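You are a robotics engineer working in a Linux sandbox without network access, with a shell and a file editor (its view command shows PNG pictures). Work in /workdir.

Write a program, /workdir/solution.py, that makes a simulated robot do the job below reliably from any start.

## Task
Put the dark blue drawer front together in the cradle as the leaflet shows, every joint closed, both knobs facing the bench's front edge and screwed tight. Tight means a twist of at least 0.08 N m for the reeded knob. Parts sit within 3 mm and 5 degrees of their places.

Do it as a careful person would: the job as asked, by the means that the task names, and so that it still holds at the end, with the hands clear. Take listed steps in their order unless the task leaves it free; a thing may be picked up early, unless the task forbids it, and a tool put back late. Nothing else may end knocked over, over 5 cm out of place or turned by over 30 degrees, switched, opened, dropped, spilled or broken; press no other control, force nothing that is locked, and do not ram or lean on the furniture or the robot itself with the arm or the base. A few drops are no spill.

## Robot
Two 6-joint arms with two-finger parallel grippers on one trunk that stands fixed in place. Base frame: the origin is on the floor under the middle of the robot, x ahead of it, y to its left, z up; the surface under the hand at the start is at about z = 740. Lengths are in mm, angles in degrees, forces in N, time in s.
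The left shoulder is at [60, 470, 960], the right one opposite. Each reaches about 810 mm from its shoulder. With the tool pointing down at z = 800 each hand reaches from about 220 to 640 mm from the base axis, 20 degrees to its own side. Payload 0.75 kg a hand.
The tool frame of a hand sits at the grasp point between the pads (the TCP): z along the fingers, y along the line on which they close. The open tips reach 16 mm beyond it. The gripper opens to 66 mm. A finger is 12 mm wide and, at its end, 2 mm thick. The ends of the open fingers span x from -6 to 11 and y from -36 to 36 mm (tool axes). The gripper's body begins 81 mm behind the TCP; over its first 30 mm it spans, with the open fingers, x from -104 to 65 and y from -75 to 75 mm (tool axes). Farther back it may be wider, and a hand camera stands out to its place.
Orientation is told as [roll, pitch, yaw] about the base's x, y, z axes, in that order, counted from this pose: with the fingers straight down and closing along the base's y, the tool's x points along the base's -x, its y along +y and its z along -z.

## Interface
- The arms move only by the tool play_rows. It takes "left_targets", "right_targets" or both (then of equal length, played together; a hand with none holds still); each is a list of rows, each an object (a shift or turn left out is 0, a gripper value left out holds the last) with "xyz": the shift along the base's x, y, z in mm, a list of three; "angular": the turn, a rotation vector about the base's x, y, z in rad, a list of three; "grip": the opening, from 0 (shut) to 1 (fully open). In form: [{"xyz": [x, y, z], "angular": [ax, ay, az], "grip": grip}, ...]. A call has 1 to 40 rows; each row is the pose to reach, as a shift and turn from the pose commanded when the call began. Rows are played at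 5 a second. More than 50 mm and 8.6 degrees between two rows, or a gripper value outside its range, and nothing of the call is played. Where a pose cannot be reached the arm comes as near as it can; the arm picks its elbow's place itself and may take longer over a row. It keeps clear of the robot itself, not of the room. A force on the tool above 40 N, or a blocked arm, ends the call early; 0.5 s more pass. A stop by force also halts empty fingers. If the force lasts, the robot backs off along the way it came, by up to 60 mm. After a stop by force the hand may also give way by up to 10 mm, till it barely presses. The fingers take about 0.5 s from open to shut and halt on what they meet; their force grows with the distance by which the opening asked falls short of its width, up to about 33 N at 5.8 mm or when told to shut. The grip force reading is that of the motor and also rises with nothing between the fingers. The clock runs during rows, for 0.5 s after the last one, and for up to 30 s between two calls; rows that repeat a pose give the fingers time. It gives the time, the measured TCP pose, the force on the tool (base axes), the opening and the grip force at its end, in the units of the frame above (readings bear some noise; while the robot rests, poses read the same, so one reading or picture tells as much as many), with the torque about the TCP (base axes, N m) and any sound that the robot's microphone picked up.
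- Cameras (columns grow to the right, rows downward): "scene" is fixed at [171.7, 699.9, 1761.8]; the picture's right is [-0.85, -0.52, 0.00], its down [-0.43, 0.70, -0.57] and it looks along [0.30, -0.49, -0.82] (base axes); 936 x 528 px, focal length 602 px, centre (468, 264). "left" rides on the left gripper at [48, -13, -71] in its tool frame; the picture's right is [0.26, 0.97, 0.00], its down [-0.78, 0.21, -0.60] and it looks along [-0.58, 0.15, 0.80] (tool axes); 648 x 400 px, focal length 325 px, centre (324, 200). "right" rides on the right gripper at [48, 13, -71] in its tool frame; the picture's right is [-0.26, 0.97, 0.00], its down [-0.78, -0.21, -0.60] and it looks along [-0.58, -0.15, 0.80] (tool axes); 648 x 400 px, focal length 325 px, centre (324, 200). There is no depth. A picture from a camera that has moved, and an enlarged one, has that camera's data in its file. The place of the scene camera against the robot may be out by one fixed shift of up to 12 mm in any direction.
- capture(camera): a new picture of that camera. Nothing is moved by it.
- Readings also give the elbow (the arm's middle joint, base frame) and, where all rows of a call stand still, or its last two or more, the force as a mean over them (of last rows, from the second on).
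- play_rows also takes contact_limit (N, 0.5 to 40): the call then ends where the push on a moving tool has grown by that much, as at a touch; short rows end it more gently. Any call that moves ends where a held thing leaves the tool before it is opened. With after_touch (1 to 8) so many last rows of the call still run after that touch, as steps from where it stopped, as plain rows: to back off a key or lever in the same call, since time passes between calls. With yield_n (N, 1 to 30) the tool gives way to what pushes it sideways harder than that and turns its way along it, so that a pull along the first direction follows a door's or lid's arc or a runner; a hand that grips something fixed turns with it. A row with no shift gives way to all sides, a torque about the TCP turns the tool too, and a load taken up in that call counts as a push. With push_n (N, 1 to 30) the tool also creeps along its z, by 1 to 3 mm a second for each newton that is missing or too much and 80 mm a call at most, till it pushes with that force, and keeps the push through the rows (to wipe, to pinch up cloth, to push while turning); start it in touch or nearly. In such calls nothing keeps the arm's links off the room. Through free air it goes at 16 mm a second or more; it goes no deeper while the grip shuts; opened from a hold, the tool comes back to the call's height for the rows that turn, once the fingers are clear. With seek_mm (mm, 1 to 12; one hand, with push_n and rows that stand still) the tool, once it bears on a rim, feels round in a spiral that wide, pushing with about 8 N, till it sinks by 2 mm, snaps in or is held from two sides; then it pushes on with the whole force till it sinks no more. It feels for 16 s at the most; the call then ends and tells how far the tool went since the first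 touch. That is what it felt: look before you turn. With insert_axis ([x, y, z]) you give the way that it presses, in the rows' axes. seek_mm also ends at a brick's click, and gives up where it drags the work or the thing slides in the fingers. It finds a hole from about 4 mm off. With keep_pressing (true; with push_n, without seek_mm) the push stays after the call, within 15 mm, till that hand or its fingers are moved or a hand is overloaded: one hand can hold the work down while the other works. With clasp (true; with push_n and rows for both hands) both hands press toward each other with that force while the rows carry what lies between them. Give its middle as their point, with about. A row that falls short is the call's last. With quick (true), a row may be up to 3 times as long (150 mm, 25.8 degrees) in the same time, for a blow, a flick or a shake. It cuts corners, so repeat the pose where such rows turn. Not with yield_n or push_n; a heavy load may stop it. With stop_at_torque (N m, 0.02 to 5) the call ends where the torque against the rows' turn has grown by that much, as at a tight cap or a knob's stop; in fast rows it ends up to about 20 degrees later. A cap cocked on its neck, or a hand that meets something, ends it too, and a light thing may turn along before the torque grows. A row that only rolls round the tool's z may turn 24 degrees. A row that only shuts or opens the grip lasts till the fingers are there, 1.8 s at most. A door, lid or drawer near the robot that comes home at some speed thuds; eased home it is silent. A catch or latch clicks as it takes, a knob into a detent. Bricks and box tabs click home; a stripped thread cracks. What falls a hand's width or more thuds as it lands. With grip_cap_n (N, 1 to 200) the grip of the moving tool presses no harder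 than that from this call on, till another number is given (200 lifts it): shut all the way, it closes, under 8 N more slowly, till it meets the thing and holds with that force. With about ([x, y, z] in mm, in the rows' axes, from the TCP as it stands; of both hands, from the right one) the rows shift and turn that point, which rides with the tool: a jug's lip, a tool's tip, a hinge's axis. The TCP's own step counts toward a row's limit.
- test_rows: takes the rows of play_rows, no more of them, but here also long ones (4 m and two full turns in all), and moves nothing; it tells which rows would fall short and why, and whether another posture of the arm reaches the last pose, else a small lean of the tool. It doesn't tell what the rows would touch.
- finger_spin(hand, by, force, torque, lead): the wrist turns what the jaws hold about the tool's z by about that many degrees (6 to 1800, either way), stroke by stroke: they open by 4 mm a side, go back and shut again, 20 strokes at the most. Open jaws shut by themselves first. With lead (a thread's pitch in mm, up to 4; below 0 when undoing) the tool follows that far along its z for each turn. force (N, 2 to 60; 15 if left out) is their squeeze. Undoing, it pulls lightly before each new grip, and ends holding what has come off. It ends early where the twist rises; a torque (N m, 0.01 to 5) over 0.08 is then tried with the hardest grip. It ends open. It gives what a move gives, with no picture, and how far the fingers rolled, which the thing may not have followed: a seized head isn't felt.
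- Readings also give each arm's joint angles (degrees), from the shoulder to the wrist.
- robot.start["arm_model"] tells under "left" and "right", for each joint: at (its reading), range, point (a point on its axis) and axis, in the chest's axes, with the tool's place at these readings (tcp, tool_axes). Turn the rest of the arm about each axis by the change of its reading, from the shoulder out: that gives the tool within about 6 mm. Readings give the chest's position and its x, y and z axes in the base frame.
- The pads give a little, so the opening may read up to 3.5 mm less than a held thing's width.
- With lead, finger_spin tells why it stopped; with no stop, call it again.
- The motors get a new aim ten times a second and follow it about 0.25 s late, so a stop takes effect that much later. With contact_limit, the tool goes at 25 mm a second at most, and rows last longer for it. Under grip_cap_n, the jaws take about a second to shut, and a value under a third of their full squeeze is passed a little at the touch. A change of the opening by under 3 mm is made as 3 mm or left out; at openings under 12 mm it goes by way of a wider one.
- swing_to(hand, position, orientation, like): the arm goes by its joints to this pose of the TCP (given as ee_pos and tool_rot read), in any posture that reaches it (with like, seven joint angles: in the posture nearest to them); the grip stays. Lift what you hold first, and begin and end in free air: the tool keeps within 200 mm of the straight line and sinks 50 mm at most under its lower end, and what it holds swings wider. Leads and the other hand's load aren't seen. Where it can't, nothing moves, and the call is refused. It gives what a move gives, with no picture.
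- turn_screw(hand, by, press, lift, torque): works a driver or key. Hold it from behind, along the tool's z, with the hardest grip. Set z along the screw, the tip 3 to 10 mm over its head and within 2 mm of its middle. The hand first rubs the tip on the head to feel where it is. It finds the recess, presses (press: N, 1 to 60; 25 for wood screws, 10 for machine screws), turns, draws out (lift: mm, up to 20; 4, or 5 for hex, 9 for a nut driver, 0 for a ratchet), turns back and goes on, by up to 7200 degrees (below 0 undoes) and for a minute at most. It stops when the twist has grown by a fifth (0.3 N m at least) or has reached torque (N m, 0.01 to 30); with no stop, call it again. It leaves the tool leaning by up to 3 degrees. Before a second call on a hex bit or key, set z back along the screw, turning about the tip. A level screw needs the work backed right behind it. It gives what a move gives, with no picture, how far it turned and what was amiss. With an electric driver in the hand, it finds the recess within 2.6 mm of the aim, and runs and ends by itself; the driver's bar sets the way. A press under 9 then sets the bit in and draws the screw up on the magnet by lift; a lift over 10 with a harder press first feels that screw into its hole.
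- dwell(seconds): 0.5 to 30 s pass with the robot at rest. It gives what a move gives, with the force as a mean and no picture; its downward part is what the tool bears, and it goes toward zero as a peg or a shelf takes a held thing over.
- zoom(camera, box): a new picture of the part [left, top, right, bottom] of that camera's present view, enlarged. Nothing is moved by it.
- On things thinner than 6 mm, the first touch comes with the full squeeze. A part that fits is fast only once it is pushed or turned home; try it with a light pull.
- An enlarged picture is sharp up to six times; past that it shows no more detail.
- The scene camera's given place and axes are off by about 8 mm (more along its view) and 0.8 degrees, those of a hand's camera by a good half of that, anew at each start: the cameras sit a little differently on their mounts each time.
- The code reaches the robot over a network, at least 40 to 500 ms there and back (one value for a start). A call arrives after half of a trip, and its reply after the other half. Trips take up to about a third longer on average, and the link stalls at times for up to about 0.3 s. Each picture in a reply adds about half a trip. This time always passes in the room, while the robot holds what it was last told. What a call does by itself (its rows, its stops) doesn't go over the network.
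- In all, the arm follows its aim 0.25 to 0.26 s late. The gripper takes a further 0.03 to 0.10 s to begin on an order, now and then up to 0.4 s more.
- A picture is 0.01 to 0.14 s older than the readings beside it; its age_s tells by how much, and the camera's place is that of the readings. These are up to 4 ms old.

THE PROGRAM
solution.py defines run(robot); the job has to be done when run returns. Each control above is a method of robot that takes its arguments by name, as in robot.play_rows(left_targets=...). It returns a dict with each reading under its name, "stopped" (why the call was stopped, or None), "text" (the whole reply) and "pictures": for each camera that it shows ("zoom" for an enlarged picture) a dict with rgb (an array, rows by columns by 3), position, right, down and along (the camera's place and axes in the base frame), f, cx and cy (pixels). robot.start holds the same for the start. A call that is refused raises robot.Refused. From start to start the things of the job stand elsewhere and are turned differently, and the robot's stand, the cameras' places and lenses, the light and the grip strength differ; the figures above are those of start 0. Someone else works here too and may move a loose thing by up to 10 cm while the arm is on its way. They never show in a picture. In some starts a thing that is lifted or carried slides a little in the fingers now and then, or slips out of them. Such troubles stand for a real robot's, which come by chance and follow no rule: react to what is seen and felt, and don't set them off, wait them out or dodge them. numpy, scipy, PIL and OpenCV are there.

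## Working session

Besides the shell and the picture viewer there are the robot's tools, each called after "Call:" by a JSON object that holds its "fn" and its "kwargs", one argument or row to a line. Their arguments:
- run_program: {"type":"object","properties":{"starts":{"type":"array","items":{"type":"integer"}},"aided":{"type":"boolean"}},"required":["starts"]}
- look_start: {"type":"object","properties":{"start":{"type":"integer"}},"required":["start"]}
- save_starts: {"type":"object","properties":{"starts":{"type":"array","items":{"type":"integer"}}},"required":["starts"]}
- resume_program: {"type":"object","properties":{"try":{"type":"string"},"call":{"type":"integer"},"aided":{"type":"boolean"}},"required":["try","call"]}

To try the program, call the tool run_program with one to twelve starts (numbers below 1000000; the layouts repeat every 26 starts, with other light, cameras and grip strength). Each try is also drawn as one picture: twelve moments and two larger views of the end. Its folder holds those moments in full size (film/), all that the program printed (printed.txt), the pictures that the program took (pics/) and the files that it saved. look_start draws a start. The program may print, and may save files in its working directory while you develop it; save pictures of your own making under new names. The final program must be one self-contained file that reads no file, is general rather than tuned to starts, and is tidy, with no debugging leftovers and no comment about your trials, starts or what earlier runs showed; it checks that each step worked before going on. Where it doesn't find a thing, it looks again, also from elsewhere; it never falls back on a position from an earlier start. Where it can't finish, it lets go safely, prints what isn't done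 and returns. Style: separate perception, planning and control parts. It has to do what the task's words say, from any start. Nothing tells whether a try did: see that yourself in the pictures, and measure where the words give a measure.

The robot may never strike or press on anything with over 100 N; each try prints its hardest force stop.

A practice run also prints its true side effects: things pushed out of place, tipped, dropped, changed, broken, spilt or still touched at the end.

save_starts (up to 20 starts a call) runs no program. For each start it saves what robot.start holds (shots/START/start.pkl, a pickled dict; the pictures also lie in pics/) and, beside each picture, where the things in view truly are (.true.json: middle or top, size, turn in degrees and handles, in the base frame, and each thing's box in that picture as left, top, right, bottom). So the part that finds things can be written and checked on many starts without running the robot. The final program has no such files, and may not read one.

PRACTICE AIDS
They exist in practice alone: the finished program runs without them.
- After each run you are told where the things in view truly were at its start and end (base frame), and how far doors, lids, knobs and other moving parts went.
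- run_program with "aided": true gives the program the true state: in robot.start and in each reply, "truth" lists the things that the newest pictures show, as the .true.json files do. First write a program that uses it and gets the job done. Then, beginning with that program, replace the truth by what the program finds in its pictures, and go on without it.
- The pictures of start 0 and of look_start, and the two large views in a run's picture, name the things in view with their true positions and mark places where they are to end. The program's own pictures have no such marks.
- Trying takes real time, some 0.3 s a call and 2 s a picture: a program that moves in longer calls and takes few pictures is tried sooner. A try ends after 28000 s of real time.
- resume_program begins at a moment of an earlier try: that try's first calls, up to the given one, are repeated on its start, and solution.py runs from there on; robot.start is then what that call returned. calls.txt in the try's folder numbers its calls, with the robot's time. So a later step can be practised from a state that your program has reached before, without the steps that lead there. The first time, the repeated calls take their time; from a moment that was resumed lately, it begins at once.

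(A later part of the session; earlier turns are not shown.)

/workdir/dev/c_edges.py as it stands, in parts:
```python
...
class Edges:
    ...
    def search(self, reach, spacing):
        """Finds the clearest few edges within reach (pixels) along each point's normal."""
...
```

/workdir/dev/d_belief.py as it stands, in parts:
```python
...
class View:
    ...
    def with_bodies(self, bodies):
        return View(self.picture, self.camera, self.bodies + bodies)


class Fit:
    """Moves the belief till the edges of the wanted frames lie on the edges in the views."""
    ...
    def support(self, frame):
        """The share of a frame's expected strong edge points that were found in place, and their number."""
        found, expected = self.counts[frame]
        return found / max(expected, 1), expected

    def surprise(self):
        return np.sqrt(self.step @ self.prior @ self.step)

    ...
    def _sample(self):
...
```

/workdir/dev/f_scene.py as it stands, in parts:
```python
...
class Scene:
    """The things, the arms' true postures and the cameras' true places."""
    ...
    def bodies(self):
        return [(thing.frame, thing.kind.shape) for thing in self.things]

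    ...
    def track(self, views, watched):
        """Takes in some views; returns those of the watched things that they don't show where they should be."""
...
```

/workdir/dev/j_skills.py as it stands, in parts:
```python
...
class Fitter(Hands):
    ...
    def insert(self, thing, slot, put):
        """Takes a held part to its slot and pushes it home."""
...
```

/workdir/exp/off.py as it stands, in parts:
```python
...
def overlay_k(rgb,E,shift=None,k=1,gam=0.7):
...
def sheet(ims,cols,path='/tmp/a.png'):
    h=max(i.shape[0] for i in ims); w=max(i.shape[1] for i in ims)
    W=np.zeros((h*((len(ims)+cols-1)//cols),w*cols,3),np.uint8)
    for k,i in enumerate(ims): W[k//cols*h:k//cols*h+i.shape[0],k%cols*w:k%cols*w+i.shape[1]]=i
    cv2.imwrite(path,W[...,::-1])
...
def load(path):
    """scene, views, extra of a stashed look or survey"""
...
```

```bash
cd /workdir; cat dev/h_drive.py dev/i_hands.py
```

```text
# ======================================================================================
# Control: driving the soft arms
# ======================================================================================


class Drive:
    """Turns wanted joint readings into commands. It learns the arm's sag and friction as it goes.

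    Rows count from a commanded pose that the robot doesn't tell, so that is estimated too.
    """

    STIFFNESS = np.array([43, 265, 227, 10.4, 37, 10.4])
    SMALLEST_MOVE = np.array([0.03, 0.03, 0.04, 0.1, 0.08, 0.12]) * DEG

    def __init__(self, hand, q):
        self.hand, self.q, self.load = hand, q, (0.0, np.zeros(3))
        self.sag = np.array([0.23, 0.07, 0.75, 0.4]) * DEG
        self.friction = np.array([0.19, 1.0, 0.45, 0.18, 0.27, 0.21]) * DEG
        self.cov = np.diag(np.r_[np.zeros(6), np.array([0.05, 0.04, 0.4, 0.4]) * DEG, 0.15 * self.friction] ** 2)
        self.forget_aim(q)

    def forget_aim(self, q):
        """Takes the command to be the one that would leave the arm at q."""
        self.q, self.way = q, np.zeros(6)
        self.aim = self.command(q, self.way)
        self.cov[:6, :] = self.cov[:, :6] = 0
        self.cov[:6, :6] = np.diag(np.r_[np.full(3, 2 * DEG), np.full(3, 12)] ** 2)
        self.learn(q)

    def droop(self, q):
        posture = Posture(self.hand, q)
        own = posture.weight_torques()
        return np.r_[0, self.sag, 0] * own + (posture.weight_torques(*self.load) - own) / self.STIFFNESS

    def command(self, q, way):
        return Posture(self.hand, q - self.droop(q) + self.friction * way).tool

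    def commands(self, path):
        """The poses to command for a path of joint readings, pushing each joint the way it has to go."""
        poses, rest, way = [], self.q, np.zeros(6)
        for q in path:
            moves = np.abs(q - rest) > self.SMALLEST_MOVE
            way, rest = np.where(moves, np.sign(q - rest), way), np.where(moves, q, rest)
            poses.append(self.command(q, way))
        self.way = way
        return poses

    def lead(self, q, force, point):
        """How far beyond q the joints must be sent to press with a force (N) at a point."""
        return Posture(self.hand, q).twists().T @ np.r_[cross(point, force), force] / 1000 / self.STIFFNESS

    def learn(self, q):
        """Takes in where the joints came to rest in free air."""
        aimed = joint_angles(self.hand, self.aim)
        travel, self.q = np.abs(q - self.q).max(), q
        if aimed is None:
            return
        self.cov[:6, :6] += np.diag(np.r_[np.full(3, 0.1 * DEG), np.full(3, 0.3)] ** 2) * (1 + 6 * min(travel, 0.5))
        posture = Posture(self.hand, aimed)
        errors = twists(posture.tool)
        errors[3:, 3:] = np.eye(3)
        rates = np.c_[np.linalg.lstsq(posture.twists(), errors, rcond=1e-6)[0],
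                      np.diag(posture.weight_torques())[:, 1:5], -np.diag(self.way)]
        noise = np.where(self.way != 0, 0.06 * DEG, 0.7 * self.friction)
        gain = self.cov @ rates.T @ np.linalg.inv(rates @ self.cov @ rates.T + np.diag(noise ** 2))
        step = gain @ (q - aimed - self.droop(q) + self.friction * self.way)
        self.cov = self.cov - gain @ rates @ self.cov
        self.aim = pose(self.aim[:3, :3] @ rotation(step[:3]), self.aim[:3, 3] + step[3:6])
        self.sag, self.friction = self.sag + step[6:10], np.maximum(self.friction + step[10:], 0.05 * DEG)


class Arms:
    """The robot's two arms: plays paths of joint readings and keeps the latest readings."""

    ROW_SHIFT, ROW_TURN, ROWS = 49.0, 8.4 * DEG, 40

    def __init__(self, robot):
        self.robot = robot
        self.take(robot.start)
        self.drives = {hand: Drive(hand, self.q[hand]) for hand in SIDE}

    def take(self, reply):
        self.reply = reply
        self.q = {hand: joint_angles(hand, tool_reading(reply, hand)) for hand in SIDE}
        for hand, q in self.q.items():
            if q is None:
                self.q[hand] = np.delete(reply[hand + "_joint angles"], 2) * DEG
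        self.opening = {hand: reply[hand + "_grip_width"] for hand in SIDE}
        return reply

    def follow(self, paths, openings=None, free=True, **options):
        """Plays a path for each hand named; returns why it was stopped, or None."""
        stopped = self.play({hand: self.drives[hand].commands(path) for hand, path in paths.items()},
                            openings, **options)
        if free and not stopped:
            for hand in paths:
                self.drives[hand].learn(self.q[hand])
        return stopped

    def play(self, commands, openings=None, **options):
        """Commands a list of poses for each hand named, in rows that are short enough."""
        count = max(map(len, commands.values()))
        steps = [{hand: self.drives[hand].aim for hand in commands}]
        for k in range(count):
            last, step = steps[-1], {hand: poses[min(k, len(poses) - 1)] for hand, poses in commands.items()}
            size = max(np.max(np.divide(gap(last[hand], step[hand]), (self.ROW_SHIFT, self.ROW_TURN)))
                       for hand in step)
            pieces = int(size) + 1
            steps += [{hand: blend(last[hand], step[hand], n / pieces) for hand in step}
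                      for n in range(1, pieces + 1)]
        for first in range(1, len(steps), self.ROWS):
            chunk = steps[first:first + self.ROWS]
            rows = {hand + "_targets": [self._row(hand, step[hand], (openings or {}).get(hand)) for step in chunk]
                    for hand in commands}
            stopped = self.take(self.robot.play_rows(**rows, **options))["stopped"]
            for hand in commands:
                self.drives[hand].aim = chunk[-1][hand]
                if stopped:
                    self.drives[hand].forget_aim(self.q[hand])
            if stopped:
                return stopped
        return None

    def _row(self, hand, target, opening):
        aim = self.drives[hand].aim
        row = {"xyz": (target[:3, 3] - aim[:3, 3]).tolist(),
               "angular": rotation_vector(target[:3, :3] @ aim[:3, :3].T).tolist()}
        if opening is not None:
            row["grip"] = float(np.clip(opening / FULL_OPENING, 0, 1))
        return row


# ======================================================================================
# Control: moving and looking
# ======================================================================================


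class Setback(Exception):
    """Something didn't go as planned."""


class Lost(Setback):
    """A part isn't where it was taken to be."""

    def __init__(self, thing):
        super().__init__(f"a {thing.family} isn't where it should be")
        self.thing = thing


def joint_path(start, waypoints, stride):
    """Joint angles for rows that pass some waypoints, with about `stride` mm between them."""
    path = []
    for end in waypoints:
        count = int(np.linalg.norm((end - start) * Workspace.LEVERS) / stride) + 1
        path += [start + (end - start) * k / count for k in range(1, count + 1)] + [end]
        start = end
    return path


class Hands:
    """Moves the arms through the scene and keeps the scene up to date."""

    def __init__(self, robot):
        self.robot, self.arms, self.scene = robot, Arms(robot), Scene(robot.start)
        self.lenses = {camera: Picture(raw) for camera, raw in robot.start["pictures"].items()}
        self.back = self.bare = None
        self.middle = np.mean([tool_reading(robot.start, hand)[1, 3] for hand in SIDE])
        self.sync()

    def sync(self):
        self.scene.read(self.arms.q, self.arms.opening)
        for hand, drive in self.arms.drives.items():
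            drive.load = self.scene.load(hand)

    def arm(self, hand):
        """The arm as it truly stands."""
        scene, thing = self.scene, self.scene.held(hand)
        tool, values = scene.tools[hand], scene.belief.values
        cargo = (thing.kind, values[thing.name]) if thing else ()
        return Arm(hand, tool.q + tool.slack(values, tool.torques), values[hand][10:], scene.opening[hand], *cargo)

    def space(self):
        things = {thing: self.scene.pose(thing) for thing in self.scene.things if not thing.holder}
        back = np.full(len(Workspace.YS), 520.0) if self.back is None else self.back
        return Workspace(things, [self.arm(hand) for hand in SIDE], back, self.middle)

    # Moves

    def follow(self, paths, opening=None, **options):
        """Plays paths of joint readings; a stop is a setback."""
        stopped = self.arms.follow(paths, dict.fromkeys(paths, opening), **options)
        self.sync()
        if stopped:
            raise Setback(f"the arm was stopped: {stopped}")

    def travel(self, goal, opening=None):
        """Takes an arm through free air to a posture, with the other one out of its way."""
        hand = goal.hand
        for clear_way in (False, True):
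            arm, space = self.arm(hand), self.space()
            arm = arm.holding(max(arm.opening, opening or 0), arm.kind, arm.hold)
            spare = np.minimum(space.with_arms().clearance(arm.at(goal.q)), IN_TRANSIT)
            route = space.route(arm, goal.q) if clear_way or (space.clearance(arm.at(goal.q)) >= spare).all() else None
            if route:
                slack = arm.q - self.arms.q[hand]
                return self.follow({hand: [q - slack for q in joint_path(arm.q, route, 38 if arm.kind else 50)]}, opening)
            if clear_way or self.scene.held(other(hand)):
                break
            self.park(other(hand))
        raise Setback(f"there is no way for the {hand} arm")

    def park(self, hand):
        arm = self.arm(hand)
        goal = arm.reaching(pose(TOOL_DOWN, (300, shoulder(hand)[1], 1030)))
        route = self.space().route(arm, goal.q)
        if not route:
            raise Setback(f"the {hand} arm can't get clear")
        self.follow({hand: [q - arm.q + self.arms.q[hand] for q in joint_path(arm.q, route, 50)]})

    def line(self, hand, tools, stride):
        """Joint readings along straight lines through some tool poses."""
        path, start = [], self.scene.tool(hand)
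        for end in tools:
            distance, angle = gap(start, end)
            count = int(max(distance, 200 * angle) / stride) + 1
            path += [self.scene.readings_for(hand, blend(start, end, k / count)) for k in range(1, count + 1)]
            start = end
        if any(q is None for q in path):
            raise Setback(f"the {hand} arm can't reach")
        return path

    def glide(self, hand, *tools, stride=12, **options):
        self.follow({hand: self.line(hand, tools, stride)}, **options)

    def settle(self, hand, tool, points, tolerance):
        """Brings the tool to a pose, till some points (in tool axes) are as near as the tolerance to their places."""
        for attempt in range(6):
            miss = np.linalg.norm(apply(self.scene.tool(hand), points) - apply(tool, points), axis=1).max()
            if miss < tolerance * (1 + 0.15 * attempt):
                return
            self.glide(hand, tool)

    def press(self, hand, tool, force, stride=6):
        """Goes toward a pose in touch with something, and presses there with a force."""
        path = self.line(hand, [tool], stride)
        lead = self.arms.drives[hand].lead(path[-1], force, tool[:3, 3])
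        self.follow({hand: path + [path[-1] + lead]}, free=False)

    def ease(self, hand):
        """Takes the push off the arm where it stands."""
        self.arms.drives[hand].q = self.arms.q[hand]
        self.follow({hand: [self.arms.q[hand]]}, free=False)

    def grip(self, hand, opening):
        self.arms.play({hand: [self.arms.drives[hand].aim] * 2}, {hand: opening})
        self.sync()

    # Looks

    def view(self, camera, focus=None, lasting=False):
        """A new view; it is enlarged to the points in focus if they are small in it."""
        if focus is not None:
            lens = self.lenses[camera]
            pixels, depth = lens.pixels(self.scene.belief.pose(self.scene.camera(camera)), focus)
            size = lens.size * max((np.ptp(pixels, axis=0) + 90 * lens.f / abs(depth.mean())) / lens.size).clip(0.2, 1)
            corner = np.clip((pixels.min(0) + pixels.max(0) - size) / 2, 0, lens.size - size)
            if size[0] < 0.75 * lens.size[0]:
                raw = self.robot.zoom(camera=camera, box=np.r_[corner, corner + size].astype(int).tolist())
                return self.scene.view(camera, raw["pictures"]["zoom"], True, lasting)
        return self.scene.view(camera, self.robot.capture(camera=camera)["pictures"][camera], False, lasting)

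    def hidden_share(self, arm, eye, points):
        """The share of some points that a camera on this arm, in another posture, wouldn't see."""
        scene = self.scene
        tools = {**scene.tools, arm.hand: ToolFrame(arm.hand, arm.hand + " play",
                                                    arm.q - self.arm(arm.hand).q + self.arms.q[arm.hand], 0)}
        placed = [(scene.belief.pose(frame), shape) for frame, shape in scene.bodies() + scene.robot_bodies(tools)]
        depth = first_hits(eye, points - eye, placed)[0]
        camera = arm.tool @ scene.belief.values[arm.hand + " camera"]
        lens = self.lenses[arm.hand]
        pixels, ahead = lens.pixels(camera, points)
        return np.mean((depth < 1 - 6 / np.linalg.norm(points - eye, axis=1)) | ~lens.shows(pixels, 10) | (ahead < 0))

    def viewpoint(self, hand, points, avoid=(), **wishes):
        space = self.space()
        return viewpoint(space.with_arms(*space.arms, *avoid), self.arm(hand), self.scene.belief.values[hand + " camera"],
                         points, lambda arm, eye: self.hidden_share(arm, eye, points), **wishes)

    def survey(self):
        """Looks over the whole bench with all three cameras, till everything is found."""
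        scene, views = self.scene, []
        for attempt, stops in enumerate((((330, 470), (330, 300), (330, 150)), ((280, 220), (400, 400)),
                                         ((420, 170), (260, 520)))):
            for x, y in stops:
                tools = {hand: pose(rot_z(0.3 * attempt * s) @ TOOL_DOWN, (x, self.middle - s * y, 1030))
                         for hand, s in SIDE.items()}
                goals = {hand: goal for hand, tool in tools.items() if (goal := self.arm(hand).reaching(tool))}
                if scene.things:
                    for goal in goals.values():
                        self.travel(goal, None if scene.held(goal.hand) else FULL_OPENING)
                else:
                    self.follow({hand: joint_path(self.arms.q[hand], [goal.q], 50) for hand, goal in goals.items()})
                views += [self.view(camera, lasting=True) for camera in ["scene"] * (y > 350) + list(SIDE)]
            tied = scene.survey(views)
            if not scene.missing():
                break
        for view, thing in itertools.product(tied, scene.loose("rail") + scene.loose("upright")):
            if not thing.identified:
                scene.read_grooves(view, thing)
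        self.bare = scene.bench_map(tied).bare()
        scene.forget_views()
        if scene.missing():
            raise Setback("not found: " + ", ".join(scene.missing()))
        self.middle, depth = scene.pose(scene.cradle)[1, 3], free_depth(self.space().things)
        self.back = depth if self.back is None else np.maximum(self.back, depth)

    def is_bare(self, points):
        """Whether the bench under some points was seen to be empty."""
        cells = ((points[:, :2] - (BenchMap.XS[0], BenchMap.YS[0])) / BenchMap.CELL).astype(int)
        return bool((cells >= 0).all() and (cells < self.bare.shape).all() and self.bare[cells[:, 0], cells[:, 1]].all()
                    and points[:, 0].min() > BENCH_FRONT + 5)

    def identify(self):
        """Looks at the narrow faces of rails and uprights till it is known which is which and where the grooves are."""
        scene, tried = self.scene, []
        while unseen := scene.identify():
            def order(face):
                return tried.count(face), (scene.pose(face[0])[:3, :3] @ scene.narrow_face(*face)[0]) @ (1, 0, -2)

            thing, side = face = min(unseen, key=order)
            if tried.count(face) > 1:
                raise Setback(f"the groove of a {thing.family} can't be made out")
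            tried.append(face)
            T, (normal, points) = scene.pose(thing), scene.narrow_face(thing, side)
            points = apply(T, points[::16, 3:12:2].reshape(-1, 3))
            hands = sorted((hand for hand in SIDE if not scene.held(hand)), key=lambda hand: SIDE[hand] * T[1, 3])
            goal = next(filter(None, (self.viewpoint(hand, points, facing=unit(T[:3, :3] @ normal + 0.5 * EZ))
                                      for hand in hands)), None)
            if goal:
                self.travel(goal, FULL_OPENING)
                view = self.view(goal.hand)
                scene.track([view], [])
                for part in scene.loose("rail") + scene.loose("upright"):
                    if not part.identified:
                        scene.read_grooves(view, part)
```

```bash
cd /workdir; cat dev/j_skills.py dev/k_job.py dev/y_debug.py dev/z_run.py; cat exp/off.py
```

```text
# ======================================================================================
# Control: taking, passing on and fitting parts
# ======================================================================================


class Fitter(Hands):
    """The skills of the job. Each checks its outcome and raises a Setback if that is wrong."""

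    PADS = np.array([(0, 0, 12), (0, 0, -12), (0, 12, 0)], float)

    def look(self, cameras, thing, focus=None):
        """Measures where a thing is, from the cameras named; those but the first are enlarged to the focus."""
        views = [self.view(camera, focus if k else None) for k, camera in enumerate(cameras)]
        return not self.scene.track(views, [thing])

    def find(self, cameras, thing, focus=None):
        if not self.look(cameras, thing, focus):
            raise Lost(thing)

    def grasp_of(self, thing):
        return thing.grasp.measured(self.scene.belief.values[thing.name])

    def close_on(self, hand, thing, grasp, cameras):
        """From the end of the grasp's way in: goes in by sight and shuts the fingers."""
        scene = self.scene
        self.find(cameras, thing)
        self.glide(hand, grasp.approach(scene.pose(thing))[1])
        self.find(cameras, thing)
        tool = grasp.approach(scene.pose(thing))[0]
        self.glide(hand, tool, stride=7)
        self.settle(hand, tool, self.PADS, 1.3)
        self.grip(hand, 0)
        if not grasp.width - 4.2 < scene.opening[hand] < grasp.width + 2.5:
            self.open_and_leave(hand, grasp, scene.pose(thing))
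            raise Lost(thing)

    def open_and_leave(self, hand, grasp, T):
        self.grip(hand, grasp.opening)
        tools = grasp.approach(T)
        start = self.scene.tool(hand)
        self.glide(hand, *(shifted(start, tool[:3, 3] - tools[0][:3, 3]) for tool in tools[1:]), stride=8)

    def pick(self, thing, option):
        hand, grasp = option.arm.hand, option.grasp
        self.travel(option.arm, grasp.opening)
        self.close_on(hand, thing, grasp, [hand])
        self.scene.hold(hand, thing, grasp)
        self.sync()
        self.glide(hand, shifted(self.scene.tool(hand), 45 * EZ), stride=9)
        self.find([hand], thing)

    def pass_on(self, thing, meeting):
        """Hands a part to the other hand."""
        scene, giver, taker, grasp = self.scene, thing.holder, other(thing.holder), meeting.grasp
        self.travel(meeting.arm)
        self.find([giver], thing)
        goal = self.arm(taker).reaching(grasp.approach(scene.pose(thing))[2], 6 * DEG)
        if not goal:
            raise Setback("the other hand can't reach the part")
        self.travel(goal, grasp.opening)
        self.close_on(taker, thing, grasp, [taker, giver])
        given, T = self.grasp_of(thing), scene.pose(thing)
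        scene.hold(taker, thing, grasp)
        self.open_and_leave(giver, given, T)
        self.find([taker, giver], thing)

    def lay_down(self, thing, option):
        scene, hand = self.scene, thing.holder
        self.travel(self.arm(hand).reaching(shifted(option.pose @ option.grasp.tool, 45 * EZ), 6 * DEG))
        for height in (8, 0):
            self.find([hand], thing)
            self.glide(hand, shifted(option.pose @ self.grasp_of(thing).tool, (height - 1) * EZ), stride=8, free=height > 0)
        self.ease(hand)
        grasp = self.grasp_of(thing)
        scene.let_go(thing)
        self.open_and_leave(hand, grasp, scene.pose(thing))
        self.find([hand], thing)

    # Fitting a part into its slot

    def aim(self, thing, slot, turn, lift):
        """The tool's pose with the held part so far from home."""
        return self.scene.pose(slot.base.thing) @ slot.raised(lift) @ turn @ self.grasp_of(thing).tool

    def offsets(self, thing, slot, turn):
        """How far the part's leading points are from home: along the way in, and aside from it."""
        T, points = inverse(self.scene.pose(slot.base.thing)) @ self.scene.pose(thing) @ inverse(turn), slot.leading_points()
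        ways = apply(T, points) - apply(slot.offset, points)
        lifts = -ways @ slot.way
        return lifts, np.linalg.norm(ways + lifts[:, None] * slot.way, axis=1), gap(T, slot.offset)[1]

    def joint_points(self, slot, lift):
        """Points that show the part's leading end and what it goes into."""
        base = self.scene.pose(slot.base.thing)
        return np.vstack([apply(base @ slot.raised(lift + more), slot.leading_points()) for more in (0, 10)])

    def watch(self, thing, slot, turn):
        """Puts the free hand's camera where it sees the joint; returns the cameras to look with."""
        hand = thing.holder
        arm, points = self.arm(hand), self.joint_points(slot, slot.depth + 6)
        home = self.scene.pose(slot.base.thing) @ slot.offset @ turn
        tools = [self.aim(thing, slot, turn, lift) for lift in (0, slot.depth / 2, slot.depth)]
        tools += self.grasp_of(thing).approach(home)[1:]
        if slot.kind is KNOB:
            tools += [tools[0] @ pose(rot_z(roll * DEG)) for roll in range(45, 360, 45)]
        avoid = [there for tool in tools if (there := arm.reaching(tool, np.pi))]
        sight = unit(points.mean(0) - self.scene.belief.pose(self.scene.camera(hand))[:3, 3])
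        goal = self.viewpoint(other(hand), points, avoid, across=sight)
        if not goal:
            self.park(other(hand))
            return [hand, "scene"]
        self.travel(goal, FULL_OPENING)
        return [hand, other(hand)]

    def line_up(self, thing, slot, turn, entry, cameras):
        """Brings the part's leading end, by sight, just short of an entry."""
        hand, lift = thing.holder, entry + 4
        for attempt in range(7):
            self.find(cameras, thing, self.joint_points(slot, entry))
            lifts, aside, angle = self.offsets(thing, slot, turn)
            if aside.max() < 0.9 + 0.15 * attempt and angle < (0.9 + 0.15 * attempt) * DEG and lifts.max() < lift + 3:
                return
            points = apply(self.scene.belief.values[thing.name] @ inverse(turn), slot.leading_points())
            self.settle(hand, self.aim(thing, slot, turn, lift), points, 0.8)
        raise Setback(f"the {slot.title} can't be lined up")

    def push_in(self, thing, slot, turn, until):
        """Pushes the part on till it is so far from home; False if it sticks before."""
        hand, force = thing.holder, 0.0
        way = self.scene.pose(slot.base.thing)[:3, :3] @ slot.way
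        lift = self.offsets(thing, slot, turn)[0].mean()
        while True:
            target = max(lift - (9 if min(abs(lift - entry) for entry in slot.entries) < 7 else 15), until)
            self.press(hand, self.aim(thing, slot, turn, target), (force + 6 * (target == 0)) * way)
            before, lift = lift, self.offsets(thing, slot, turn)[0].mean()
            if lift < until + (2.5 if until else 0.8):
                return True
            if before - lift < 2:
                force += 5
                if force > (5 if min(abs(lift - entry) for entry in slot.entries) < 3 else 15):
                    return lift < until + 2.5

    def insert(self, thing, slot, put):
        """Takes a held part to its slot and pushes it home."""
        hand, turn = thing.holder, put.turn
        self.travel(put.arm)
        self.find([hand], thing)
        self.glide(hand, self.aim(thing, slot, turn, slot.depth + 12))
        cameras = self.watch(thing, slot, turn)
        for entry, until in zip(slot.entries, [entry + 5 for entry in slot.entries[1:]] + [0]):
            for attempt in itertools.count():
                self.line_up(thing, slot, turn, entry, cameras)
                if self.push_in(thing, slot, turn, until):
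                    break
                self.find(cameras, thing, self.joint_points(slot, entry))
                self.glide(hand, self.aim(thing, slot, turn, entry + 6), stride=8)
                if attempt == 3:
                    raise Setback(f"the {slot.title} won't go in")
        self.ease(hand)
        grasp = self.grasp_of(thing)
        self.scene.let_go(thing, slot.base.thing)
        self.open_and_leave(hand, grasp, self.scene.pose(thing))
        self.scene.belief.turn(thing.name, inverse(turn))
        self.find(cameras, thing)
        lifts, aside, angle = self.offsets(thing, slot, np.eye(4))
        if lifts.max() > 1.5 or aside.max() > 2.5 or angle > 2 * DEG:
            raise Setback(f"the {slot.title} isn't home")
        self.scene.belief.observe(thing.frame, slot.base.thing.frame, slot.offset, spread(0.3, 0.5))
        slot.thing = thing


# ======================================================================================
# Control: the job
# ======================================================================================


class Job(Fitter):
    """Follows the leaflet's steps."""

    def __init__(self, robot):
        super().__init__(robot)
        self.steps = assembly()
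        self.slots = [slot for step in self.steps[1:] for slot in step]

    def begin(self):
        for hand in SIDE:
            self.scene.place_camera(hand, self.scene.view(hand, self.robot.start["pictures"][hand]))
        self.survey()
        self.steps[0][0].thing = self.scene.cradle
        self.identify()

    def planner(self, thing, slot=None):
        return Planner(self.space(), thing, slot, slot and self.scene.pose(slot.base.thing))

    def choose(self, slots):
        """The slot and the part that are easiest to do next, and how to take that part."""
        options = []
        for slot in slots:
            parts = [thing for thing in self.scene.loose() if thing.kind is slot.kind]
            for thing in parts:
                option = self.planner(thing, slot).best_pick(self.scene.pose(thing))
                if option:
                    options.append(Option(option.cost, option.arm, option.grasp, slot=slot, thing=thing))
        if not options:
            raise Setback(f"no part for the {slots[0].title} can be taken")
        return cheapest(options)

    def move_aside(self, thing, slot=None):
        """Lays a held part down where it is out of the way, and can be taken for a slot."""
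        scene, hand = self.scene, thing.holder
        space = built(self.space(), [s for s in self.slots if s.kind is not KNOB and s is not slot], scene.pose(scene.cradle))
        planner = Planner(space, thing, slot, slot and scene.pose(slot.base.thing))
        option = planner.resting_place(hand, self.grasp_of(thing), thing.attitude, self.is_bare)
        if not option:
            raise Setback(f"there is no room to lay the {thing.family} down")
        self.lay_down(thing, option)

    def make_room(self, slots):
        """Moves the parts away that lie where these slots are or that they would shut in."""
        scene = self.scene
        for thing in scene.loose():
            needed_now = thing.kind is slots[0].kind
            if not needed_now and shut_in(self.space(), thing, slots, scene.pose(scene.cradle)):
                option = self.planner(thing).best_pick(scene.pose(thing))
                if not option:
                    raise Setback(f"a {thing.family} is in the way")
                self.pick(thing, option)
                self.move_aside(thing)

    def fill(self, slots):
        """Fills one of some slots, or at least brings a part nearer to it."""
        choice = self.choose(slots)
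        thing, slot = choice.thing, choice.slot
        self.pick(thing, choice)
        for _ in range(2):
            planner = self.planner(thing, slot)
            put = planner.put(thing.holder, self.grasp_of(thing), 4 * DEG)
            if put:
                return self.insert(thing, slot, put)
            meeting = planner.handover(thing.holder, self.grasp_of(thing))
            if not meeting:
                break
            self.pass_on(thing, meeting)
        self.move_aside(thing, slot)

    def advance(self):
        """Does the next piece of work; False when there is none left."""
        slots = next(filter(None, ([slot for slot in step if not slot.thing] for step in self.steps)), None)
        if slots:
            self.make_room(slots)
            self.fill(slots)
        return bool(slots)


# ---- development only ----
import glob, io, pickle, re, sys, time
np.set_printoptions(precision=1, suppress=True, linewidth=220)
G = globals()
def _registry():
    R = {}
    for k, v in G.items():
        if isinstance(v, type) and v.__module__ == G["__name__"]: R["c:" + k] = v
        elif isinstance(v, Kind): R["k:" + k] = v; R["s:" + k] = v.shape
        elif isinstance(v, Shape): R["h:" + k] = v
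    for k, v in FINGERS.items(): R[f"f:{k}"] = v
    R["robot"] = G.get("ROBOT_NOW", R)
    return R
def dumps(obj):
    ids = {id(v): k for k, v in _registry().items()}
    f = io.BytesIO(); p = pickle.Pickler(f); p.persistent_id = lambda o: ids.get(id(o)); p.dump(obj); return f.getvalue()
def loads(b):
    R = _registry(); u = pickle.Unpickler(io.BytesIO(b)); u.persistent_load = R.__getitem__; return u.load()
class Counting:
    def __init__(self, robot):
        self._r, self.start, self.Refused, self.n, self.last = robot, robot.start, robot.Refused, 0, robot.start; self.time = robot.start['time']
    def __getattr__(self, name):
        def call(**kw):
            self.n += 1; self.last = r = getattr(self._r, name)(**kw); self.time = r.get('time', self.time)
            if r.get("stopped") or name in ("finger_spin",) or "sound" in r["text"] or "hear" in r["text"]: say("  !", name, r.get("stopped"), "|", " ".join(l for l in r["text"].split("\n") if not re.match(r"(left|right|time|chest)", l))[:420])
            return r
        return call
def say(*a):
    r = G.get("ROBOT_NOW")
    if not r: return print(*a)
    with open("log.txt", "a") as f: print("[%d %.0f]" % (r.n, r.time), *a, file=f)
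def overlay(rgb, E, gam=0.7):
    im = np.ascontiguousarray((255 * (rgb / 255.) ** gam).astype(np.uint8))
    for e in E:
        t = e.misfit(np.zeros_like(e.pixels), np.full(len(e.pixels), 1.5))[1] if hasattr(e, "offsets") else np.ones(len(e.pixels))
        for u, n, tt, f in zip(e.pixels, e.normal, t, e.firm):
            c = ((0, 255, 0) if f else (0, 220, 255)) if tt > 0.2 else (255, 0, 0)
            tn = np.array([n[1], -n[0]]) * 2
            cv2.line(im, tuple((16 * (u - tn)).astype(int).tolist()), tuple((16 * (u + tn)).astype(int).tolist()), c, 1, cv2.LINE_AA, 4)
    return im
def wrap(cls, name):
    def deco(f):
        old = getattr(cls, name); setattr(cls, name, lambda *a, **k: f(old, *a, **k))
    return deco
@wrap(Scene, "view")
def _(old, self, camera, raw, *a, **k):
    v = old(self, camera, raw, *a, **k); v.picture.rgb = raw["rgb"]; v.picture.info = {k: x for k, x in raw.items() if k != "rgb"}
    v.picture.call = G["ROBOT_NOW"].n if "ROBOT_NOW" in G else 0
    return v
def draw(scene, views):
    ims = []
    for v in views:
        f = Fit(scene.belief, [v.with_bodies(scene.bodies())], [t.frame for t in scene.things]); f._sample()
        for e in f.edges: e.search(4, 9)
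        im = overlay(v.picture.rgb, f.edges); ims.append(cv2.resize(im, None, fx=400 / im.shape[0], fy=400 / im.shape[0], interpolation=cv2.INTER_AREA))
    return np.hstack(ims)
def stash(tag, scene, views, extra=None):
    keep = [(v.picture.rgb, v.picture.channels) for v in views]
    for v in views: v.picture.rgb = v.picture.channels = None
    open(f"{tag}.pkl", "wb").write(dumps((scene, views, extra)))
    for v, k in zip(views, keep): v.picture.rgb, v.picture.channels = k
def describe(scene):
    return " ".join("%s%s" % (t.kind.name[:2] + t.name.split()[1], scene.pose(t)[:3, 3].round().astype(int)) for t in scene.things)
@wrap(Scene, "track")
def _(old, self, views, watched):
    if "ROBOT_NOW" not in G: return old(self, views, watched)
    n = G["ROBOT_NOW"].n; stash(f"look{n:04d}", self, views, watched); before = {t: self.pose(t) for t in self.things}; held = {t: self.belief.values[t.name] for t in watched}
    r = old(self, views, watched)
    cv2.imwrite(f"look{n:04d}.jpg", draw(self, views)[..., ::-1])
    gone = [t.name for t in before if t not in self.things]
    say("    look", " ".join("%s d%.1f/%.1f" % (t.name, gap(held[t], self.belief.values[t.name])[0], gap(held[t], self.belief.values[t.name])[1] / DEG) for t in watched), "LOST" * bool(r), "GONE %s" % gone if gone else "")
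    return r
@wrap(Scene, "survey")
def _(old, self, views):
    if "ROBOT_NOW" not in G: return old(self, views)
    n = G["ROBOT_NOW"].n; stash(f"survey{n:04d}", self, views); t0 = time.process_time()
    r = old(self, views); say("survey tied", len(r), "of", len(views), describe(self), self.missing(), "%.0fs" % (time.process_time() - t0))
    return r
def checkpoint(job):
    r = G["ROBOT_NOW"]
    if "time" not in r.last: r.dwell(seconds=0.5)
    say("checkpoint"); open("state%04d_t%.2f.pkl" % (r.n, r.last["time"]), "wb").write(dumps(job))
def restore(robot):
    """The job as it was saved at the moment that this run resumes."""
    G["ROBOT_NOW"] = r = Counting(robot)
    if robot.start["time"] > 0:
        start = os.getcwd().split("start")[-1].split("_")[0]
        f = sorted(glob.glob("/workdir/runs/*start%s*/state*_t%.2f.pkl" % (start, robot.start["time"])))[-1]
        r.n = int(f.split("state")[-1][:4]); print("resumed", f)
        return r, loads(open(f, "rb").read())
    return r, None
def gd(g): return 'w%d at%s z%s x%s'%(g.width,g.tool[:3,3].round(),g.tool[:3,2].round(1),g.tool[:3,0].round(1))
@wrap(Fitter,"pick")
def _(old,self,thing,o):
    say("PICK",thing.name,o.arm.hand,gd(o.grasp),"cost %.1f"%o.cost,"q",(o.arm.q/DEG).round(),getattr(o,'slot',None) and o.slot.title); old(self,thing,o); say("  held",gd(self.grasp_of(thing)),"width",self.scene.opening[o.arm.hand])
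@wrap(Fitter,"pass_on")
def _(old,self,thing,o):
    say("PASS",thing.name,gd(o.grasp),"cost %.1f"%o.cost,o.pose[:3,3]); old(self,thing,o); say("  held",gd(self.grasp_of(thing)),"width",self.scene.opening[thing.holder])
@wrap(Fitter,"lay_down")
def _(old,self,thing,o):
    say("LAY",thing.name,o.pose[:3,3],"cost %.1f"%o.cost); old(self,thing,o)
@wrap(Fitter,"insert")
def _(old,self,thing,slot,o):
    say("INSERT",slot.title,thing.holder,"cost %.1f"%o.cost,"q",(o.arm.q/DEG).round()); old(self,thing,slot,o)
@wrap(Fitter,"offsets")
def _(old,self,thing,slot,turn):
    r=old(self,thing,slot,turn); T=inverse(self.scene.pose(slot.base.thing))@self.scene.pose(thing)@inverse(turn)
    say("    lift %.1f..%.1f aside %.1f"%(r[0].min(),r[0].max(),r[1].max()),(T[:3,3]-slot.offset[:3,3]),"rot",rotation_vector(T[:3,:3]@slot.offset[:3,:3].T)/DEG,"F",np.array(self.arms.reply[thing.holder+"_ft_force"]).round() if thing.holder else ""); return r
def run(robot):
    import traceback
    robot,job=restore(robot)
    try:
        if job is None:
            job=Job(robot); job.begin(); say(describe(job.scene))
        for k in range(STEPS):
            checkpoint(job)
            if not job.advance(): break
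        checkpoint(job)
    except Exception:
        say(traceback.format_exc()[-900:]); print(traceback.format_exc().strip().split("\n")[-1])
STEPS=4
import sys,pickle,json,time,glob
for f in sorted(glob.glob('/workdir/dev/[a-y]_*.py')): exec(compile(open(f).read(),f,'exec'))
np.set_printoptions(precision=2,suppress=True,linewidth=190)
def overlay_k(rgb,E,shift=None,k=1,gam=0.7):
    im=cv2.resize((255*(rgb/255.)**gam).astype(np.uint8),None,fx=k,fy=k,interpolation=cv2.INTER_CUBIC)
    for e in E:
        sh=np.zeros_like(e.pixels) if shift is None else shift
        if hasattr(e,'offsets'): w,t=e.misfit(sh,np.full(len(sh),1.5))
        else: t=np.ones(len(sh))
        for u,n,tt,f in zip(e.pixels+sh,e.normal,t,e.firm):
            c=((0,255,0) if f else (0,220,255)) if tt>0.2 else (255,0,0)
            a=((u+0.5)*k-0.5); tn=np.array([n[1],-n[0]])*2*k
            cv2.line(im,tuple((16*(a-tn)).astype(int).tolist()),tuple((16*(a+tn)).astype(int).tolist()),c,1,cv2.LINE_AA,4)
    return im
def sheet(ims,cols,path='/tmp/a.png'):
    h=max(i.shape[0] for i in ims); w=max(i.shape[1] for i in ims)
    W=np.zeros((h*((len(ims)+cols-1)//cols),w*cols,3),np.uint8)
    for k,i in enumerate(ims): W[k//cols*h:k//cols*h+i.shape[0],k%cols*w:k%cols*w+i.shape[1]]=i
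    cv2.imwrite(path,W[...,::-1])
def truth(s):
    th={}
    for f in glob.glob(f'/workdir/shots/{s%26}/pics/*.true.json'):
        for t in json.load(open(f))['things']: th[(t['name'],tuple(t['centre']))]=t
    return [t for t in th.values() if t['name']!='leaflet']
def compare(S,s):
    tr=truth(s); o=[]
    for t in S.things:
        T=S.pose(t); c=apply(T,(t.kind.probes.min(0)+t.kind.probes.max(0))/2)
        if t.family=='cradle': o.append('cradle %s %.1f'%(T[:2,3].round(1),np.degrees(np.arctan2(T[1,0],T[0,0])))); continue
        m=min(tr,key=lambda x:np.linalg.norm(x['centre']-c)); o.append('%s/%s%s'%(t.family[:2],m['name'].split()[-1][:2],(c-m['centre']).round(0).astype(int)))
    return ' '.join(o)
def readq(r): return {h:joint_angles(h,tool_reading(r,h)) for h in SIDE},{h:r[h+'_grip_width'] for h in SIDE}

def load(path):
    """scene, views, extra of a stashed look or survey"""
    S,V,X=loads(open(path,'rb').read()); d=os.path.dirname(path)
    calls=[int(l.split()[0]) for l in open(d+'/calls.txt') if 'capture' in l or 'zoom' in l]
    files=dict(zip(calls[::-1],sorted(glob.glob(d+'/pics/*.png'))[::-1]))
    for v in V:
        f=[files[v.picture.call]]
        rgb=cv2.imread(f[0])[...,::-1]; p=Picture(dict(v.picture.info,rgb=rgb),v.picture.balance); p.rgb=rgb; p.info=v.picture.info; p.call=v.picture.call; v.picture=p
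    return S,V,X
```

View /workdir/runs/010_start3/look0048.jpg

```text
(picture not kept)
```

```bash
cd /workdir; cat > exp/l1.py <<'E'
import sys; sys.path.insert(0,'/workdir/exp')
from off import *
S,V,W=load(sys.argv[1])
old=Scene.fit
def fit(self,views,things,sweep=True):
    f=old(self,views,things,sweep); print([ (t.name,)+tuple(np.round(f.support(t.frame),2)) for t in things if f.support(t.frame)[1]],'surprise %.1f'%f.surprise()); return f
Scene.fit=fit
print(S.track(V,W))
ims=[]
for v in V:
    f=Fit(S.belief,[v.with_bodies(S.bodies())],[t.frame for t in S.things]); f._sample()
    for e in f.edges: e.search(4,9)
    ims.append(overlay_k(v.picture.rgb,f.edges,k=1.5 if v.picture.rgb.shape[1]<700 else 1,gam=0.55))
sheet(ims,2)
E
python3 exp/l1.py runs/010_start3/look0048.pkl; tail -12 runs/010_start3/calls.txt | cut -c1-150
```

```text
[('panel 17', np.float64(1.0), np.float64(2.0)), ('cradle 34', np.float64(0.96), np.float64(109.0)), ('rail 38', np.float64(1.0), np.float64(64.0))] surprise 3.4
[('rail 45', np.float64(0.65), np.float64(105.0))] surprise 0.8
[('rail 45', np.float64(0.67), np.float64(105.0))] surprise 1.0
[<off.Thing object at 0x7f6e57121a30>]
37 74.8 s play_rows
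38 79.2 s play_rows
39 79.4 s capture
40 79.7 s capture
41 80.7 s play_rows
42 81.6 s play_rows
43 82.5 s play_rows
44 83.4 s play_rows
45 84.2 s play_rows
46 85.2 s play_rows
47 85.3 s capture
48 85.6 s capture
```

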